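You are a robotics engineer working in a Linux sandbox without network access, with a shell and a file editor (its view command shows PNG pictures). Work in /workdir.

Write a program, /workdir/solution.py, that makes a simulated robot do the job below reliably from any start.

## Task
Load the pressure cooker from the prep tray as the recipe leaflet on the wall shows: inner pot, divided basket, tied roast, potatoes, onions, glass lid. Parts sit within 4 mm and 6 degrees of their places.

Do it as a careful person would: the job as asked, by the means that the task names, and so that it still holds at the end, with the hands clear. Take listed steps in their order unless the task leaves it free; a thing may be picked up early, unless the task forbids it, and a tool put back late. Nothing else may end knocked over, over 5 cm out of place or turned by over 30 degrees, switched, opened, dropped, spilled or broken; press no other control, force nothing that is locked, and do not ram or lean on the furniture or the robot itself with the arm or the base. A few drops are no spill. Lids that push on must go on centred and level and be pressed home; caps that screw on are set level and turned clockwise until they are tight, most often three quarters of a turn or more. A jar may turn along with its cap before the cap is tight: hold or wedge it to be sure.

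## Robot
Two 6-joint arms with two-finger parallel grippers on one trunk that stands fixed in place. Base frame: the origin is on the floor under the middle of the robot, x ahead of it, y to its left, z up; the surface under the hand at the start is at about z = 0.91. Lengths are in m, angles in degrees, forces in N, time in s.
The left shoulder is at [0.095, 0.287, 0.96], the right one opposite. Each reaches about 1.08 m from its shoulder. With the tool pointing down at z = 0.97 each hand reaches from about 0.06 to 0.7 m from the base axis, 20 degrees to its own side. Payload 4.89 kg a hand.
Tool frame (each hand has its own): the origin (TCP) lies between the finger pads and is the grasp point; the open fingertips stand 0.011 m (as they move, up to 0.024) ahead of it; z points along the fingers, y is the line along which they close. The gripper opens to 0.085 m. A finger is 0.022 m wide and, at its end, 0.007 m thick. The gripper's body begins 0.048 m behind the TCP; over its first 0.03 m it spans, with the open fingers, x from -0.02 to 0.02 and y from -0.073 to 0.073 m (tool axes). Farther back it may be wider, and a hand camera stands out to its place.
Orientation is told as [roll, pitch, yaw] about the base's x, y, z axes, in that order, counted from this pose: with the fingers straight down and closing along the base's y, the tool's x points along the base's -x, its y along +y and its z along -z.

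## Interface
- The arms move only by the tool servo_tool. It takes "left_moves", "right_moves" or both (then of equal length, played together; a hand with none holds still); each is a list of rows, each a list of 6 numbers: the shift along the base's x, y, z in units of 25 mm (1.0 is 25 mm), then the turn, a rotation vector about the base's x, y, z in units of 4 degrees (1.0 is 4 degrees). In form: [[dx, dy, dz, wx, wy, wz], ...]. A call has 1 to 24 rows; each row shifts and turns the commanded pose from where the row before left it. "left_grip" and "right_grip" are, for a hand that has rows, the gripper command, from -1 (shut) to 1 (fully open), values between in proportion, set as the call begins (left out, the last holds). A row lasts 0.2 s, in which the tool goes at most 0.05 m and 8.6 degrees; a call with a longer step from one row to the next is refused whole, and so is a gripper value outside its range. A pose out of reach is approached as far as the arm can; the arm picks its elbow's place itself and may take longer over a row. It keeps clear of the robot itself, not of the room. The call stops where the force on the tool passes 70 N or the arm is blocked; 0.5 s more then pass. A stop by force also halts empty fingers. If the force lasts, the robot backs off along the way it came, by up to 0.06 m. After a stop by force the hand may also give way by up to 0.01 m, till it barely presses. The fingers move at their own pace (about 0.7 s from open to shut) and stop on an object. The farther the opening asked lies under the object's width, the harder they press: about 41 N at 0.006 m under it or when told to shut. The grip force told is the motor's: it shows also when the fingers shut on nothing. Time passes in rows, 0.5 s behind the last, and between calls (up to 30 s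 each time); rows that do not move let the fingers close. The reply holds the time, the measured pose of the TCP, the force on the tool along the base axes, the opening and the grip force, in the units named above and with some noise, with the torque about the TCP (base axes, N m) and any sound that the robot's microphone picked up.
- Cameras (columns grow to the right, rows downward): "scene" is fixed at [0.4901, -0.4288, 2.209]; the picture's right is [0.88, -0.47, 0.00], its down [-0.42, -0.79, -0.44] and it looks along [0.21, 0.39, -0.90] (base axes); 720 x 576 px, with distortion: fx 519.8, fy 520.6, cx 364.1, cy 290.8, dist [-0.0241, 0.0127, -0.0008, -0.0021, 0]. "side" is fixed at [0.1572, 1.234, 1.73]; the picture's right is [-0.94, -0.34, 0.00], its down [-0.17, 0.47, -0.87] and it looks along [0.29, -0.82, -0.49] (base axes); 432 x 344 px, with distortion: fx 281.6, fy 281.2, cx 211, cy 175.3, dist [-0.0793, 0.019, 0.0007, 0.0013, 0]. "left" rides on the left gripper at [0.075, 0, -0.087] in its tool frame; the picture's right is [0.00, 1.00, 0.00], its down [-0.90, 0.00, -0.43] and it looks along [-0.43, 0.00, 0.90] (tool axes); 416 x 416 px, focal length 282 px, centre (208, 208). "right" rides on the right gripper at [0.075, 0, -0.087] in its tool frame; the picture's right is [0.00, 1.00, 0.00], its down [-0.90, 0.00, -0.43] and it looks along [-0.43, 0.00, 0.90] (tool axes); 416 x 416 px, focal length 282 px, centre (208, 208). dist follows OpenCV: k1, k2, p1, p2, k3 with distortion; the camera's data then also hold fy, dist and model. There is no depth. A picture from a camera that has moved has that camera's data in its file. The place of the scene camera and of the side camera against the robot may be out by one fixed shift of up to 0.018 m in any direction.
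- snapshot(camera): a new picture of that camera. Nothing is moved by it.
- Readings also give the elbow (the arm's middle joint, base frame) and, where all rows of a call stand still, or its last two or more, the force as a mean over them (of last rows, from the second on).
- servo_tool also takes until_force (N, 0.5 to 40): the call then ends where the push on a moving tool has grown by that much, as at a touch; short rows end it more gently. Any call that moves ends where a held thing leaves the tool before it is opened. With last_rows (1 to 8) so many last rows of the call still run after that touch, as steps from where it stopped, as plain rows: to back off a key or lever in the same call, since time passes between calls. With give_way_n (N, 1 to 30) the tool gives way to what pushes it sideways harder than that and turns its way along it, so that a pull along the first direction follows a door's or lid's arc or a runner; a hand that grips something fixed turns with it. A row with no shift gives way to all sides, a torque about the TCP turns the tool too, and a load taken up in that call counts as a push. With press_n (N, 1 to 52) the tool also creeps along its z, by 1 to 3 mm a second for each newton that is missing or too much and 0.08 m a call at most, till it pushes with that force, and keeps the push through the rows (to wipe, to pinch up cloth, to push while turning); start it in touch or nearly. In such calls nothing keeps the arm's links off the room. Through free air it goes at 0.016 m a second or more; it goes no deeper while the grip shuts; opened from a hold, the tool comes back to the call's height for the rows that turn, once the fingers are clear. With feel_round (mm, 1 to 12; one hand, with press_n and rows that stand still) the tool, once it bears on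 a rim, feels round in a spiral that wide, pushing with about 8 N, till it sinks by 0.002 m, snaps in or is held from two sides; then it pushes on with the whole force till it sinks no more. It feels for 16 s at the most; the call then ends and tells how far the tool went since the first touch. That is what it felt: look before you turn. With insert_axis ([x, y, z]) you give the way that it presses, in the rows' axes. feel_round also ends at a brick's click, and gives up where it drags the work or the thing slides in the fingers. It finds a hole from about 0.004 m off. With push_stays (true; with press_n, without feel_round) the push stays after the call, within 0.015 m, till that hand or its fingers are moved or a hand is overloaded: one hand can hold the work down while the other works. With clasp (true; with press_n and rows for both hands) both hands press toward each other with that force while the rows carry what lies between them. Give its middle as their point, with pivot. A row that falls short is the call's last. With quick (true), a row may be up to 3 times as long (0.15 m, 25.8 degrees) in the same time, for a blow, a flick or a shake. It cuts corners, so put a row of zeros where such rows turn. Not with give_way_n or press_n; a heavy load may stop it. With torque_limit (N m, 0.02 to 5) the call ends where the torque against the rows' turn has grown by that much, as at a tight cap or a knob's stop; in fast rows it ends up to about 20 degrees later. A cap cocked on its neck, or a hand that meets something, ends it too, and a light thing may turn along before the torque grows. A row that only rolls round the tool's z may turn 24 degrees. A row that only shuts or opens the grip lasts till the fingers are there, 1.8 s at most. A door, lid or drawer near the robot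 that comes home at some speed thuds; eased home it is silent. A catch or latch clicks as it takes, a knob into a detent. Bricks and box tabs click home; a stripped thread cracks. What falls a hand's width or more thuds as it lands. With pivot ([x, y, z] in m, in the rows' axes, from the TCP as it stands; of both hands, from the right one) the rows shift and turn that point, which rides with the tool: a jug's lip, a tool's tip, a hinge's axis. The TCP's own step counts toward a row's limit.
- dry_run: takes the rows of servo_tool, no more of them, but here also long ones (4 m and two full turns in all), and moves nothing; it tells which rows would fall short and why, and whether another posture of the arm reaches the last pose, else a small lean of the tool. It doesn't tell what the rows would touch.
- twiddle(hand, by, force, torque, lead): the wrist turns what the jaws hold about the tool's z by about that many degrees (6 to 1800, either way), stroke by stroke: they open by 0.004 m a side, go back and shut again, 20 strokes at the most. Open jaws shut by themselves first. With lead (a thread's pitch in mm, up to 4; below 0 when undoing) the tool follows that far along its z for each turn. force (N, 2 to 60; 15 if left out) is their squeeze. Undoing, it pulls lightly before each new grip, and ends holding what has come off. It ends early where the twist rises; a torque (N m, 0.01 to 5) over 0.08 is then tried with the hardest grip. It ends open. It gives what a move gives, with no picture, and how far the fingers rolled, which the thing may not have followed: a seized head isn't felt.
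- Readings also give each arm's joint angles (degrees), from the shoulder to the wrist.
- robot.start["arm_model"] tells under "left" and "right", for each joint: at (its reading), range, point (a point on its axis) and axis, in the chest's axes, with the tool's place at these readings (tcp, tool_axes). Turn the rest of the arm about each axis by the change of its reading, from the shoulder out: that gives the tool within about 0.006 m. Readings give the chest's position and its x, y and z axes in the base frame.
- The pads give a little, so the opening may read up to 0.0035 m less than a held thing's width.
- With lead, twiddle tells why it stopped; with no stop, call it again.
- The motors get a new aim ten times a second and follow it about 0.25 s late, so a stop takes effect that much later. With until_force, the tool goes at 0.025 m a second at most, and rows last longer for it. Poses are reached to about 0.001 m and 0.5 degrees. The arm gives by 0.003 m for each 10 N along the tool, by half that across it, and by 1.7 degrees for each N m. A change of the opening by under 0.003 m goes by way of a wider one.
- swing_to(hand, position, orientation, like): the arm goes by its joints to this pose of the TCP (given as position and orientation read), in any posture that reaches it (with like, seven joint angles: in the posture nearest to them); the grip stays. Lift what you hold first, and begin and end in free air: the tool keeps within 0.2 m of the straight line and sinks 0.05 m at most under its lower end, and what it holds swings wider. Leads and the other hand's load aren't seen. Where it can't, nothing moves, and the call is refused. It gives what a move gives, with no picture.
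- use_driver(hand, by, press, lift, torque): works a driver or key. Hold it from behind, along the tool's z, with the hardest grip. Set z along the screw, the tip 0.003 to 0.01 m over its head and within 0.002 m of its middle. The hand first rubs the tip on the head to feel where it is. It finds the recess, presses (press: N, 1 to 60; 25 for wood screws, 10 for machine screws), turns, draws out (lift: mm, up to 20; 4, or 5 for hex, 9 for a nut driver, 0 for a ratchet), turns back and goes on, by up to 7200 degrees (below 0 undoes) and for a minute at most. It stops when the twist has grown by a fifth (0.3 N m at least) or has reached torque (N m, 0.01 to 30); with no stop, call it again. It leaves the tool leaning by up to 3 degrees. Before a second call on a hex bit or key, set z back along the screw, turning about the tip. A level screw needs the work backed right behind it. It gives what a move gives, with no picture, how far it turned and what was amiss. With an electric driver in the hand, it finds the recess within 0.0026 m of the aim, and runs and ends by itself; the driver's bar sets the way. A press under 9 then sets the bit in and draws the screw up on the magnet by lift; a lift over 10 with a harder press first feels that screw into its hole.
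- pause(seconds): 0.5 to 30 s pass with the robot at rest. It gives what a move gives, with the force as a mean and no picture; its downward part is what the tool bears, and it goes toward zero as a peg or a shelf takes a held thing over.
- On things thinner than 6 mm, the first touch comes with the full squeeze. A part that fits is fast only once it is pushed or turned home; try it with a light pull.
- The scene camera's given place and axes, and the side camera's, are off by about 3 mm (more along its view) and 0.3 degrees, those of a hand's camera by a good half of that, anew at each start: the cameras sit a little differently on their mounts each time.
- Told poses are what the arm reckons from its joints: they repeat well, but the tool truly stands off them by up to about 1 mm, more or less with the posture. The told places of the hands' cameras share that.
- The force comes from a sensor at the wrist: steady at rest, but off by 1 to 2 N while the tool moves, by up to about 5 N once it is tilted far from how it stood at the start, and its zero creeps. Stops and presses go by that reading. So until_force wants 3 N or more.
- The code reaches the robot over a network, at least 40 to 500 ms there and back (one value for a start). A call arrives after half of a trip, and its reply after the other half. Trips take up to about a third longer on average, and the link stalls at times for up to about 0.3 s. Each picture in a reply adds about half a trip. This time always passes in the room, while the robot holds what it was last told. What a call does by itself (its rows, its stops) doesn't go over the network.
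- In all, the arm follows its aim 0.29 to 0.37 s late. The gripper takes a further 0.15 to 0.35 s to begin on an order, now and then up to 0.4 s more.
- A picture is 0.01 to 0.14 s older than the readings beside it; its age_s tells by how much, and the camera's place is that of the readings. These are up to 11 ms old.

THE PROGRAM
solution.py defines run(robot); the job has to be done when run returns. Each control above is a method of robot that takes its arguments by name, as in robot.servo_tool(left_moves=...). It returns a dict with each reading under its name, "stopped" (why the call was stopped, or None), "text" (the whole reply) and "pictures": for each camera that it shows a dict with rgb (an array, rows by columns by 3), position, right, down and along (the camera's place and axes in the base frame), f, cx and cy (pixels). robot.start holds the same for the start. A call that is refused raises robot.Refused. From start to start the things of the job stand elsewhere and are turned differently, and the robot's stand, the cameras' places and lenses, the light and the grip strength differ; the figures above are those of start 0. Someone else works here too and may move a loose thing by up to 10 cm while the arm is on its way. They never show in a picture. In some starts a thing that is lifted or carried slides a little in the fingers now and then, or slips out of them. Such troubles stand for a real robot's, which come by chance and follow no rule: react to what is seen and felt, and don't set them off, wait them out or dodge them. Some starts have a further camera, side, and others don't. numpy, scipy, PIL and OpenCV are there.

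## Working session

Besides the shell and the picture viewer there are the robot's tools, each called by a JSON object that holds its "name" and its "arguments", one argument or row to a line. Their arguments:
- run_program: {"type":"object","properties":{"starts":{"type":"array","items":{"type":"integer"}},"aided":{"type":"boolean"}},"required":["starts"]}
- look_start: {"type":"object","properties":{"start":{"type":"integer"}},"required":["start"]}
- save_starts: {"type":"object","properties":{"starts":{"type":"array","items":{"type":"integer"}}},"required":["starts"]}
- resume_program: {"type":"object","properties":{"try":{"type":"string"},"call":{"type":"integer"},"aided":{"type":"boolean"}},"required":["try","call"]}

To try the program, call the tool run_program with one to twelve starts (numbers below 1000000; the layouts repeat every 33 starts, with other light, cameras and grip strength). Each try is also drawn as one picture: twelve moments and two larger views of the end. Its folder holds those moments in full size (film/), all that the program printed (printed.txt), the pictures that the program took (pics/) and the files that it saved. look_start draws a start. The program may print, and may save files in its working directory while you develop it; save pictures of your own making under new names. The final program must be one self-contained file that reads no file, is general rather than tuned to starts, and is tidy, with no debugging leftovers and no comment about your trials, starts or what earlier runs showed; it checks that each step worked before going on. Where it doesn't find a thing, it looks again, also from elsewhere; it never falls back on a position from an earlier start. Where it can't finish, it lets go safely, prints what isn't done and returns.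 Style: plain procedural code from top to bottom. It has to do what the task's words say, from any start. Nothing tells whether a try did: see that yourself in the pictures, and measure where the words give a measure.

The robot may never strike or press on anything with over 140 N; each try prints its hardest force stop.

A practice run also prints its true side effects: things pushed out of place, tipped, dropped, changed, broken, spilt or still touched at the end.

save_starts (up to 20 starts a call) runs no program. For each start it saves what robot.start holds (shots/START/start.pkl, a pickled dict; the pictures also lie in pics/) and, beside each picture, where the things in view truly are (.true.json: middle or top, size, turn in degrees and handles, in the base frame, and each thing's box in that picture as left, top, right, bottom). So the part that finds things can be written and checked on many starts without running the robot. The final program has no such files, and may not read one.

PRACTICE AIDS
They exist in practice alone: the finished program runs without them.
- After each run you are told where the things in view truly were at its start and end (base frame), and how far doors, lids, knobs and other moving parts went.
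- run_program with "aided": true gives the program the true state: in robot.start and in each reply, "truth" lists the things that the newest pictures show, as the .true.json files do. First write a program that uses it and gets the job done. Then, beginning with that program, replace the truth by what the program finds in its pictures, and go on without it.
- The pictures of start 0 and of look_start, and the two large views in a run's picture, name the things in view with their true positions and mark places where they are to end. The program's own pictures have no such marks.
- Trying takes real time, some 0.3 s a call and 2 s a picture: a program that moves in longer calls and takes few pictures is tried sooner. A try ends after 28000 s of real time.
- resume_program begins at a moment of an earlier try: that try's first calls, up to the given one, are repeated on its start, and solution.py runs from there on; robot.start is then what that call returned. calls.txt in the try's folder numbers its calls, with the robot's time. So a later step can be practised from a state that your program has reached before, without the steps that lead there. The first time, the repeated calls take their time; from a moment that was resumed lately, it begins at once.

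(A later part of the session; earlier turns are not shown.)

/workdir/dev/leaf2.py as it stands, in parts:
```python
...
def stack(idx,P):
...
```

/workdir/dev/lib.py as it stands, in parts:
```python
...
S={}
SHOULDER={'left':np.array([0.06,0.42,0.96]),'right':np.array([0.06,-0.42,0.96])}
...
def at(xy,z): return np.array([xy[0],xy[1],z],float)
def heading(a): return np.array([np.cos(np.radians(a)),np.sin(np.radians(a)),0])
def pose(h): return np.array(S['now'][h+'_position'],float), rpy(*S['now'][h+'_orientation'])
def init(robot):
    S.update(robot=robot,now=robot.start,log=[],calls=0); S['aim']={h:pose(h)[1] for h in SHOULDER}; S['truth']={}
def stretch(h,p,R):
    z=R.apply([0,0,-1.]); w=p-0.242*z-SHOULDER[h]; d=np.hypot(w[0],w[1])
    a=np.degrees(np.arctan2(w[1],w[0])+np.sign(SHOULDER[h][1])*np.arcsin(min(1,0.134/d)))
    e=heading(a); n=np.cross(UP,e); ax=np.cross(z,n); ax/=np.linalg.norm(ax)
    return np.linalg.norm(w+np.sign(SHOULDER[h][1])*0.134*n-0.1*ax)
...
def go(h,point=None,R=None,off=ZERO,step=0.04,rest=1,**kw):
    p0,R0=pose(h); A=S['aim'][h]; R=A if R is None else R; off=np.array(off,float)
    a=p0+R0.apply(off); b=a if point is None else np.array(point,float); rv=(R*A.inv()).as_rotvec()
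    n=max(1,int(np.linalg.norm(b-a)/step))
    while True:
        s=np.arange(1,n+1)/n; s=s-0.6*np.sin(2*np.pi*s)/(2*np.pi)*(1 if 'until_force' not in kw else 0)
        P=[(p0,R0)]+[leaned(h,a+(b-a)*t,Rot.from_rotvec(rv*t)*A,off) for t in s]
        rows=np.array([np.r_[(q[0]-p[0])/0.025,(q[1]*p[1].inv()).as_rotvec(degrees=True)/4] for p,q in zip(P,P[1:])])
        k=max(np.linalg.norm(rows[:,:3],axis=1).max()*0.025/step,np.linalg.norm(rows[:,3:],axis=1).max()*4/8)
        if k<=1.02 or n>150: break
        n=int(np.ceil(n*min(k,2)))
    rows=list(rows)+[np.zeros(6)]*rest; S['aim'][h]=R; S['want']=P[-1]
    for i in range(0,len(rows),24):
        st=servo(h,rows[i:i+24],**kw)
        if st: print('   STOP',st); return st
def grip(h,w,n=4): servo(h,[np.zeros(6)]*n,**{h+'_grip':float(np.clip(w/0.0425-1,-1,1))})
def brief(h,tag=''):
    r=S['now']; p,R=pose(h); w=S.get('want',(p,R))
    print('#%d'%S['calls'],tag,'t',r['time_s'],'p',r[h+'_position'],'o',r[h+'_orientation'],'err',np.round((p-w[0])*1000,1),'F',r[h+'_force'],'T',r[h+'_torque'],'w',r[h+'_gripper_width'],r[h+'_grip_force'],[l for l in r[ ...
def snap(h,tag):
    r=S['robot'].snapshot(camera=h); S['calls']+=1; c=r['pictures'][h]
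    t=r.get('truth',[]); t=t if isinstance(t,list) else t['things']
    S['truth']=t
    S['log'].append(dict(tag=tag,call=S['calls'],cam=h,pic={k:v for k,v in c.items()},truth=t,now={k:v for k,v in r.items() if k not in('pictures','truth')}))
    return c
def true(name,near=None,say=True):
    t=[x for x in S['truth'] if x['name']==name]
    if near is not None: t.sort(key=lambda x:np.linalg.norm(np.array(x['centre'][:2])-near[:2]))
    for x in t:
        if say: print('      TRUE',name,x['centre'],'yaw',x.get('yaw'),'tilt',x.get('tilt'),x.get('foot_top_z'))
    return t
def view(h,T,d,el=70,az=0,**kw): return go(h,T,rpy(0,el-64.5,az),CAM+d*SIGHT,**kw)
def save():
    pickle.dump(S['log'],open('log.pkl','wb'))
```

View /workdir/view/a.png

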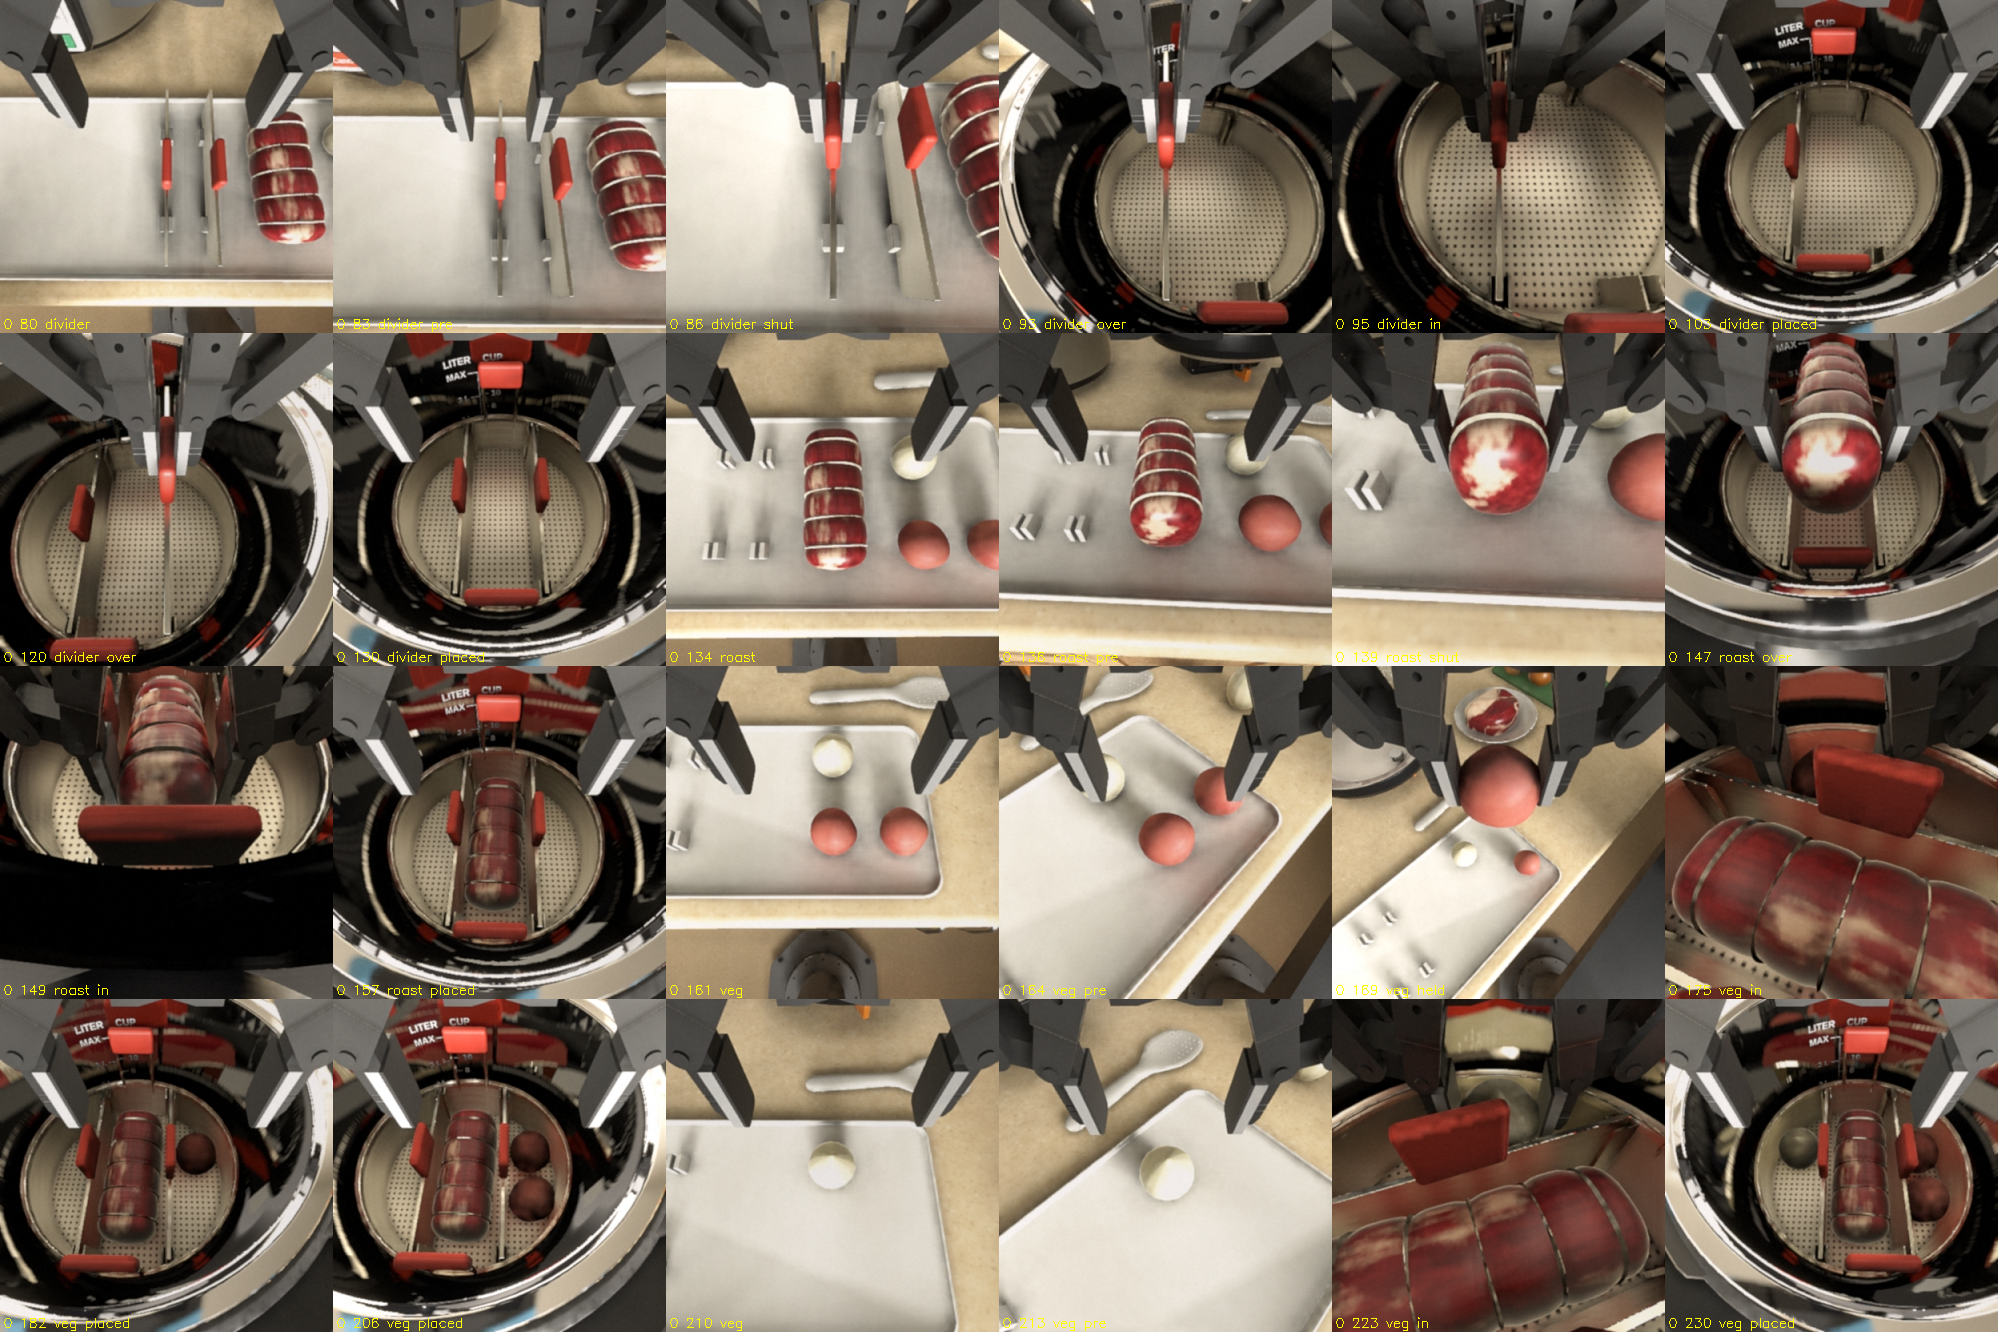

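```bash
cd /workdir; cat > dev/clear.py <<'E'
import numpy as np
from scipy.spatial.transform import Rotation as Rot
rpy=lambda r,p,y:Rot.from_euler('xyz',[r,p,y],degrees=True)
def box(x,y,z,s=0.004):
    g=[np.linspace(a,b,max(2,int(abs(b-a)/s)+1)) for a,b in (x,y,z)]
    P=np.stack(np.meshgrid(*g,indexing='ij'),-1); m=np.ones(P.shape[:3],bool); m[1:-1,1:-1,1:-1]=0
    return P[m]
def link(a,b,hx,r):
    out=[]
    for t in np.linspace(0,1,12):
        c=np.array(a)*(1-t)+np.array(b)*t
        for x in (-hx,0,hx):
            for q in np.arange(0,6.28,0.785): out.append([x,c[0]+r*np.cos(q),c[1]+r*np.sin(q)])
    return np.array(out)
def tip(w): return 0.024-0.0572*(1-np.cos(np.arcsin((w/2-0.005)/0.0572)))
def gripper(w):
    a=w/2; t=-tip(w)
    F=np.vstack([box((-.011,.011),(a,a+.007),(t,t+.038)),box((-.011,.011),(a,a+.0135),(t+.007,t+.04)),
       link((a+.008,t+.047),(a+.025,t+.051),0.014,0.006),link((a+.025,t+.051),(0.057+0.24*a,0.0615+0.55*a),0.007,0.006),link((a+.0075,t+.047),(0.0127,0.08),0.0185,0.005),link((0.057+0.24*a,0.0615+0.55*a),(0.03,0.085),0.009,0.006)])
    th=np.arange(0,6.28,0.2); base=np.vstack([np.c_[0.0375*np.cos(th),0.0375*np.sin(th),np.full(len(th),z)] for z in (0.1,0.115,0.13,0.15,0.17)])
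    cam=rpy(0,-25.5,0).apply(box((-.0125,.0125),(-.0175,.0175),(-.0125,.0125),0.008))+[-0.081,0,0.098]
    return np.vstack([F,F*[1,-1,1],box((-.015,.015),(-.03,.03),(.048,.1),0.01),base,cam,box((.028,.055),(-.018,.018),(.082,.12),0.008)])
def dbox(P,c,h):
    d=np.abs(P-c)-h; return np.linalg.norm(np.maximum(d,0),axis=-1)+np.minimum(d.max(-1),0)
def scene(P,others=(),roast=True,div=True):
    A=np.abs(P); A[...,2]=P[...,2]; r=np.hypot(P[...,0],P[...,1]); Q=np.stack([r,P[...,2]],-1)
    D={'wall':dbox(Q,np.array([0.096,1.0]),np.array([0.002,0.069])),'pot':dbox(Q,np.array([0.138,1.0]),np.array([0.03,0.161])),
       'grip':dbox(A,np.array([0.0905,0,1.09]),np.array([0.004,0.019,0.04])),'guide':dbox(A,np.array([0.085,0.035,1.0]),np.array([0.007,0.007,0.063]))}
    if div: D.update(plate=dbox(A,np.array([0,0.035,1.0]),np.array([0.0845,0.0015,0.07])),tab=dbox(A,np.array([0,0.035,1.082]),np.array([0.02,0.004,0.014])))
    if roast: D['roast']=dbox(P,np.array([0,0,1.042]),np.array([0.0495,0.0115,0.01]))-0.018
    for i,o in enumerate(others): D['veg%d'%i]=np.linalg.norm(P-o,axis=-1)-0.023
    return {k:v.min() for k,v in D.items()}
if __name__=='__main__':
    G=np.vstack([gripper(0.045),gripper(0.052)])
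    for name,others in (('first',[]),('second',[np.array([-0.026,0.063,1.036])])):
        res=[]
        for yaw in range(20,161,10):
            for pit in (-12,-8,-4,0,4):
                for roll in (-20,-10,-5,0,5,10):
                    R=rpy(roll,pit,yaw); W=R.apply(G+[0,0,0.016])+[0.026,0.063,1.036]
                    best=None
                    for h in np.arange(0.06,-0.001,-0.003):
                        d=scene(W+[0,0,h],others)
                        if min(d.values())<0.002: break
                        best=h
                    if best is not None: res.append((round(best,3),yaw,pit,roll,min(d,key=d.get)))
        res.sort(); print(name,res[:22])
E
time python3 dev/clear.py
```

```text
first [(np.float64(0.024), 80, -12, -10, 'wall'), (np.float64(0.027), 70, -8, -10, 'pot'), (np.float64(0.027), 70, -8, -5, 'plate'), (np.float64(0.027), 70, -4, 0, 'pot'), (np.float64(0.027), 80, -12, -5, 'wall'), (np.float64(0.027), 80, -8, -10, 'pot'), (np.float64(0.03), 70, -12, -10, 'plate'), (np.float64(0.03), 70, -8, 0, 'plate'), (np.float64(0.03), 70, -8, 5, 'plate'), (np.float64(0.03), 70, -4, -5, 'pot'), (np.float64(0.03), 70, 0, 0, 'pot'), (np.float64(0.03), 80, -12, 0, 'wall'), (np.float64(0.03), 80, -8, -5, 'wall'), (np.float64(0.03), 80, -4, -5, 'wall'), (np.float64(0.033), 70, -12, -5, 'plate'), (np.float64(0.033), 70, -12, 0, 'plate'), (np.float64(0.033), 70, -12, 5, 'plate'), (np.float64(0.033), 80, -12, -20, 'pot'), (np.float64(0.033), 80, -8, 0, 'wall'), (np.float64(0.033), 80, -4, -10, 'pot'), (np.float64(0.033), 80, 0, -5, 'pot'), (np.float64(0.036), 80, -8, -20, 'pot')]
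second [(np.float64(0.027), 70, -8, -5, 'veg0'), (np.float64(0.027), 70, -4, 0, 'pot'), (np.float64(0.027), 80, -12, -5, 'wall'), (np.float64(0.03), 70, -12, -10, 'veg0'), (np.float64(0.03), 70, -8, -10, 'veg0'), (np.float64(0.03), 70, -8, 0, 'plate'), (np.float64(0.03), 70, -8, 5, 'plate'), (np.float64(0.03), 70, -4, -5, 'pot'), (np.float64(0.03), 70, 0, 0, 'pot'), (np.float64(0.03), 80, -12, -10, 'veg0'), (np.float64(0.03), 80, -12, 0, 'wall'), (np.float64(0.03), 80, -8, -10, 'veg0'), (np.float64(0.03), 80, -8, -5, 'wall'), (np.float64(0.03), 80, -4, -5, 'wall'), (np.float64(0.033), 70, -12, -5, 'plate'), (np.float64(0.033), 70, -12, 0, 'plate'), (np.float64(0.033), 70, -12, 5, 'plate'), (np.float64(0.033), 80, -8, 0, 'wall'), (np.float64(0.033), 80, -4, -10, 'pot'), (np.float64(0.033), 80, 0, -5, 'pot'), (np.float64(0.036), 80, -12, -20, 'veg0'), (np.float64(0.036), 80, -8, -20, 'pot')]
real	0m2.965s
user	0m2.657s
sys	0m0.413s
```

```bash
cd /workdir; python3 - <<'E'
s=open('dev/lib.py').read()
s=s.replace("""    p0,R0=pose(h); A=S['aim'][h]; R=A if R is None else R; off=np.array(off,float)""","""    p0,R0=pose(h); A=R0; R=S['aim'][h] if R is None else R; off=np.array(off,float)""")
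s=s.replace("def pose(h)","""import io,builtins
BUF=io.StringIO()
def print(*a): builtins.print(*a,file=BUF)
def pose(h)""")
s=s.replace("""    pickle.dump(S['log'],open('log.pkl','wb'))""","""    pickle.dump(S['log'],open('log.pkl','wb')); open('notes.txt','w').write(BUF.getvalue())""")
s=s.replace("if st: print('   STOP',st); return st","if st: print('   STOP',st[:90]); return st")
s=s.replace("def grip(h,w,n=4)","def grip(h,w,n=1)")
open('dev/lib.py','w').write(s)
E
cat > dev/job2.py <<'E'
L='left'; PARK={'left':[0.42,0.5,1.36],'right':[0.3,-0.62,1.3]}
def wrap(a,p=360): return (a+p/2)%p-p/2
def rise(h,z,**kw):
    p=pose(h)[0]
    if p[2]<z: return go(h,at(p,z),**kw)
def survey():
    seen=[]
    for h,ys in (('right',(-0.15,-0.45)),('left',(0.72,0.44,0.16))):
        for y in ys:
            go(h,[0.43,y,1.40],rpy(0,0,0)); snap(h,'survey'); seen+=S['truth']
        if h=='right': go(h,PARK[h])
    S['seen']=seen
def seen(name):
    out=[]
    for x in S['seen']:
        if x['name']==name and all(np.linalg.norm(np.array(x['centre'])-o)>0.02 for o in out): out.append(np.array(x['centre']))
    return out
def cooker():
    c=at(seen('glass lid')[0]+[0.011,-0.296,0],1.152); S['c']=c; S['psi']=-2.
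    view(L,c+[-0.158,0,-0.15],0.33,el=50); snap(L,'panel'); rise(L,1.3)
    view(L,c,0.28); snap(L,'cooker'); S['c']=at(true('pressure cooker')[0]['centre'],1.152)
def spot(a,l,z): return at(S['c']+a*heading(S['psi'])+l*heading(S['psi']+90),z)
def rim_view(tag):
    view(L,S['c'],0.28,left_grip=1); snap(L,tag)
def peek(tag,l=0):
    rise(L,1.19); go(L,spot(-0.01,l,1.20),rpy(0,0,S['psi']),left_grip=1); go(L,spot(-0.01,l,1.17)); snap(L,tag)
def G(w): return float(np.clip(w/0.0425-1,-1,1))
def inhand(h,name,tag,dz=0):
    snap(h,tag); p,R=pose(h); t=true(name,p)[0]; off=R.inv().apply(np.array(t['centre'])-p); print('   OFF',tag,off,'w',S['now'][h+'_gripper_width'],S['now'][h+'_grip_force'])
    return R.inv().apply(np.array(t['centre'])+[0,0,dz]-p)
def held(h,st=None):
    if S['now'][h+'_gripper_width']<0.004 or st and 'left the tool' in st: snap(h,'lost'); snap('scene','lost'); print('LOST',[(x['name'],x['centre'],x.get('tilt')) for x in S['truth'] if 'key' not in x['name']]); raise RuntimeError('lost')
def pot():
    p=at(seen('inner pot')[0],1.075); view(L,p,0.30,el=80); snap(L,'pot'); p=at(true('inner pot')[0]['centre'],1.075)
    R=rpy(-20,0,90)
    for k in range(3):
        T=p+[-0.121,0,-0.001]+R.apply([0,-0.007,-0.010])
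        go(L,T+R.apply([0,0,0.07]),R,left_grip=G(0.04)); snap(L,'pot pre'); q=at(true('inner pot')[0]['centre'],1.075)
        if np.linalg.norm(q-p)<0.003: break
        p=q; print('MOVED')
    go(L,T,until_force=8,step=0.005); brief(L,'pot at'); grip(L,0,2); brief(L,'shut'); inhand(L,'inner pot','pot shut')
    held(L,go(L,pose(L)[0]+[0,0,0.04],step=0.01)); inhand(L,'inner pot','pot held')
    held(L,rise(L,1.335,step=0.025)); p=pose(L)[0]; held(L,go(L,[min(p[0],S['c'][0]-0.113),S['c'][1],1.335],step=0.025))
    off=inhand(L,'inner pot','pot held')
    held(L,go(L,at(S['c'],1.152+0.012+0.083),off=off,step=0.02)); brief(L,'over'); off=inhand(L,'inner pot','pot over')
    go(L,spot(-0.001,0,1.11),off=off,step=0.005,until_force=8); brief(L,'in');go(L,spot(-0.002,0,1.075),off=off,step=0.003,until_force=5); brief(L,'in'); true('inner pot')
    go(L,pose(L)[0]+[0,0,0.003]); grip(L,0.04,2); brief(L,'open')
    go(L,pose(L)[0]+R.apply([0,0,0.06])); rim_view('pot placed'); t=true('inner pot')[0]; print('   RES pot',np.array(t['centre'][:2])-S['c'][:2])
    for k in range(2):
        e=S['c']-at(t['centre'],1.152); d=np.linalg.norm(e)
        if d<0.0015: break
        u=e/d; a=np.degrees(np.arctan2(u[1],u[0])); R=rpy(0,0,wrap(a-90,180)); 
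        go(L,at(S['c']+u*0.085,1.19),R,off=[0,0,-0.024],left_grip=-1); go(L,at(S['c']+u*0.085,1.152),off=[0,0,-0.024],step=0.01)
        go(L,at(S['c']+u*(0.108-0.0135),1.152),off=[0,0,-0.024],step=0.002); brief(L,'pushed')
        go(L,at(S['c']+u*0.085,1.152),off=[0,0,-0.024],step=0.01);go(L,at(S['c']+u*0.085,1.19),off=[0,0,-0.024])
        rim_view('pot placed'); t=true('inner pot')[0]; print('   RES pot nudged',np.array(t['centre'][:2])-S['c'][:2])
def basket():
    p=at(seen('roasting basket')[0],0.98); rise(L,1.3); view(L,p,0.27,el=80); snap(L,'basket')
    for k in range(3):
        t=true('roasting basket')[0]; p=at(t['centre'],t['foot_top_z'][0]+0.13+0.003*bool(t['tilt'])); a=wrap(t['yaw']+90,180)
        s=1 if a<0 else -1
        R=rpy(0,0,a+90*s); T=p-0.090*heading(a)+[0,0,0.024-0.014]
        go(L,T+[0,0,0.06],R,left_grip=G(0.035)); snap(L,'basket pre'); u=true('roasting basket')[0]
        if np.linalg.norm(np.array(u['centre'])-t['centre'])<0.003: break
        print('MOVED')
    go(L,T,until_force=8,step=0.005); brief(L,'basket at'); grip(L,0,2); brief(L,'shut'); inhand(L,'roasting basket','basket shut')
    held(L,go(L,pose(L)[0]+[0,0,0.04],step=0.01)); inhand(L,'roasting basket','basket held')
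    held(L,rise(L,1.33,step=0.025)); R=rpy(0,0,S['psi']+90*s); held(L,go(L,spot(-0.33,0,1.33),R,step=0.025))
    off=inhand(L,'roasting basket','basket held',-0.065)
    held(L,go(L,at(S['c'],1.19),off=off,step=0.025)); brief(L,'over'); inhand(L,'roasting basket','basket over')
    go(L,at(S['c'],1.075),off=off,step=0.005,until_force=6); brief(L,'in')
    go(L,spot(-0.001,0,1.05),rpy(0,3,0)*R,off=off,step=0.005,until_force=6); brief(L,'in')
    go(L,spot(-0.001,0,1.0),off=off,step=0.003,until_force=3); brief(L,'in'); snap(L,'basket in'); true('roasting basket')
    go(L,pose(L)[0]+[0,0,0.002]); grip(L,0.015,2); brief(L,'open')
    go(L,pose(L)[0]+[0,0,0.04],step=0.01); peek('basket placed'); t=S['b']=true('roasting basket')[0]; print('   RES basket',np.array(t['centre'][:2])-S['c'][:2],wrap(t['yaw']+92,180)); true('inner pot')
def rel(t):
    b=S['b']; ba=wrap(b['yaw']+90,180); d=np.array(t['centre'])-b['centre']; return np.array([d@heading(ba),d@heading(ba+90),t['centre'][2]])
def divider(p,side):
    rise(L,1.23); go(L,[p[0],p[1],1.23]); view(L,at(p,0.98),0.2,el=75); snap(L,'divider')
    pitch=next((t for t in range(9) if stretch(L,spot(0,side*0.035,1.155),rpy(0,-t,0))<0.806),9)
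    for k in range(3):
        t=true('basket divider',p)[0]; p=at(t['centre'],t['foot_top_z'][1]); a=wrap(t['yaw']+90,180)
        R=rpy(0,-pitch,a); T=p+R.apply([0,0,0.024-0.017])
        go(L,T+[0,0,0.05],R,left_grip=G(0.03)); snap(L,'divider pre'); u=true('basket divider',p)[0]
        if np.linalg.norm(np.array(u['centre'])-t['centre'])<0.003: break
        print('MOVED')
    go(L,T,until_force=8,step=0.005); brief(L,'div at'); grip(L,0,2); inhand(L,'basket divider','divider shut')
    held(L,go(L,pose(L)[0]+[0,0,0.03],step=0.01)); held(L,rise(L,1.29,step=0.03)); off=inhand(L,'basket divider','divider held',-0.041)
    b=S['b']; ba=wrap(b['yaw']+90,180); q=np.array(b['centre'])+side*0.035*heading(ba+90)
    held(L,go(L,at(q,1.20),rpy(0,-pitch,ba),off=off,step=0.03)); brief(L,'over')
    go(L,at(q,1.08),off=off,step=0.015); inhand(L,'basket divider','divider over')
    go(L,at(q,1.0),off=off,step=0.004,until_force=6); brief(L,'in')
    go(L,pose(L)[0]+[0,0,0.002]); grip(L,0.02,2); go(L,pose(L)[0]+[0,0,0.04],step=0.015); peek('divider placed'); S['b']=true('roasting basket')[0]; t=true('basket divider',q)[0]; print('   RES divider',rel(t),t['tilt'])
def roast():
    p=seen('tied roast')[0]; rise(L,1.23); go(L,[p[0],p[1],1.23]); view(L,p,0.22,el=75); snap(L,'roast')
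    for k in range(3):
        t=true('tied roast')[0]; p=np.array(t['centre']); a=wrap(t['yaw'],180)
        R=rpy(0,-22,a); T=p-0.035*heading(a)+R.apply([0,0,0.019-0.005])
        go(L,T+R.apply([0,0,0.07]),R); snap(L,'roast pre'); u=true('tied roast')[0]
        if np.linalg.norm(np.array(u['centre'])-t['centre'])<0.003: break
        print('MOVED')
    S['relay']=p
    go(L,T,until_force=8,step=0.005); brief(L,'roast at')
    for w in (0.052,0.0512,0.0504):
        grip(L,w,2); brief(L,'shut')
        if S['now']['left_grip_force']>17: break
    inhand(L,'tied roast','roast shut')
    held(L,go(L,pose(L)[0]+[0,0,0.03],step=0.01)); held(L,rise(L,1.23,step=0.025)); off=inhand(L,'tied roast','roast held')
    b=S['b']; ba=wrap(b['yaw']+90,180); q=np.array(b['centre'])+0.003*heading(ba)
    held(L,go(L,at(q,1.215),rpy(0,-22,ba),off=off,step=0.025)); brief(L,'over'); inhand(L,'tied roast','roast over')
    go(L,at(q,1.19),off=off,step=0.015); go(L,at(q,1.135),rpy(0,0,ba),off=off,step=0.015); inhand(L,'tied roast','roast low')
    go(L,at(q,1.04),off=off,step=0.003,until_force=5); brief(L,'in'); snap(L,'roast in'); true('tied roast')
    go(L,pose(L)[0]+[0,0,0.003]); grip(L,0.064,2); brief(L,'open'); go(L,pose(L)[0]+[0,0,0.05],step=0.015); peek('roast placed'); S['b']=true('roasting basket')[0]; t=true('tied roast')[0]; print('   RES roast',rel(t),t['yaw'],t['tilt'])
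def pickveg(h,name,p):
    rise(h,1.2); go(h,[p[0],p[1],1.2],rpy(0,0,0)); view(h,p,0.22,el=70); snap(h,'veg')
    for k in range(3):
        t=true(name,p)[0]; p=np.array(t['centre']); nb=[np.array(x['centre'])-p for x in S['truth'] if x['name'] in('red potato','white onion') and x is not t]
        yaw=max(range(-75,76,15),key=lambda a:min([0.06]+[np.linalg.norm(n-s*0.038*heading(a+90)) for n in nb for s in(1,-1)])-1e-5*abs(a))
        R=rpy(0,0,yaw); T=p+R.apply([0,0,0.021-0.005])
        go(h,T+R.apply([0,0,0.06]),R,**{h+'_grip':G(0.062)}); snap(h,'veg pre'); u=true(name,p,False)[0]
        if np.linalg.norm(np.array(u['centre'])-t['centre'])<0.003: break
        print('MOVED')
    go(h,T,until_force=8,step=0.005); brief(h,'veg at'); grip(h,0,2); inhand(h,name,'veg shut')
def veg(name,p,al,side):
    if np.linalg.norm((p-SHOULDER[L])[:2])>0.80:
        rise(L,1.22); go(L,PARK[L],rpy(0,0,0)); h='right'; pickveg(h,name,p); held(h,rise(h,1.03)); off=inhand(h,name,'veg held'); p=at(S['relay'],0.937)
        held(h,go(h,at(p,1.01),rpy(0,0,0),off=off)); go(h,at(p,0.96),off=off); go(h,at(p,0.93),off=off,step=0.003,until_force=3); grip(h,0.062,2); rise(h,1.15); go(h,PARK[h],right_grip=1)
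    pickveg(L,name,p)
    held(L,rise(L,1.22,step=0.03)); off=inhand(L,name,'veg held')
    b=S['b']; ba=wrap(b['yaw']+90,180); q=np.array(b['centre'])+al*heading(ba)+side*0.063*heading(ba+90); k=np.sign(al)
    held(L,go(L,at(q,1.2),rpy(-4*k*side,-7,ba+side*(90-20*k)),off=off,step=0.03)); brief(L,'over'); inhand(L,name,'veg over')
    go(L,at(q,1.13),off=off,step=0.015)
    go(L,at(q,1.036+0.019),off=off,step=0.004,until_force=3); brief(L,'in'); snap(L,'veg in'); true(name,q)
    grip(L,0.052,2); go(L,pose(L)[0]+[0,0,0.06],step=0.015); peek('veg placed',side*0.035); S['b']=true('roasting basket')[0]; print('   RES veg',[rel(t) for t in true(name,q,False) if t['centre'][2]>1])
def lid():
    p=at(seen('glass lid')[0],0.93); rise(L,1.25); go(L,[p[0]-0.25,p[1]-0.05,1.25]); view(L,p,0.33,el=55,az=25); snap(L,'lid')
    for k in range(3):
        t=true('glass lid')[0]; p=at(t['centre'],0.945); R=rpy(0,-25,25); T=p+R.apply([0,0,0.017])
        go(L,T+R.apply([0,0,0.07]),R,left_grip=G(0.065)); snap(L,'lid pre'); u=true('glass lid')[0]
        if np.linalg.norm(np.array(u['centre'])-t['centre'])<0.003: break
        print('MOVED')
    go(L,T,until_force=8,step=0.005); brief(L,'lid at'); grip(L,0,2); brief(L,'shut'); inhand(L,'glass lid','lid shut')
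    held(L,go(L,pose(L)[0]+[-0.015,0,0.04],step=0.01)); inhand(L,'glass lid','lid held')
    held(L,rise(L,1.245,step=0.025)); off=inhand(L,'glass lid','lid held',-0.0245)
    held(L,go(L,at(S['c'],1.19),rpy(0,-25,23),off=off,step=0.025)); inhand(L,'glass lid','lid over')
    go(L,at(S['c'],1.14),off=off,step=0.003,until_force=8); brief(L,'in'); snap(L,'lid in'); true('glass lid')
    grip(L,0.065,2); go(L,pose(L)[0]+R.apply([0,0,0.06]),step=0.015); rim_view('lid placed'); t=true('glass lid')[0]; print('   RES lid',np.array(t['centre'])-S['c'],t['yaw'],t['tilt'])
def run(robot):
    init(robot)
    try:
        survey(); cooker(); pot(); basket()
        d=sorted(seen('basket divider'),key=lambda p:-p[1]); divider(d[0],1); divider(d[1],-1); roast()
        for name,side in (('red potato',-1),('white onion',1)):
            for p,al in zip(sorted(seen(name),key=lambda p:-p[1]),(0.025,-0.025)): veg(name,p,al,side)
        lid(); go(L,PARK[L],rpy(0,0,0))
    except Exception as e:
        import traceback; print(traceback.format_exc()); builtins.print(repr(e))
    finally: save()
E
cat dev/lib.py dev/job2.py > solution.py; python3 -c "import solution"
```

```text
(no output)
```

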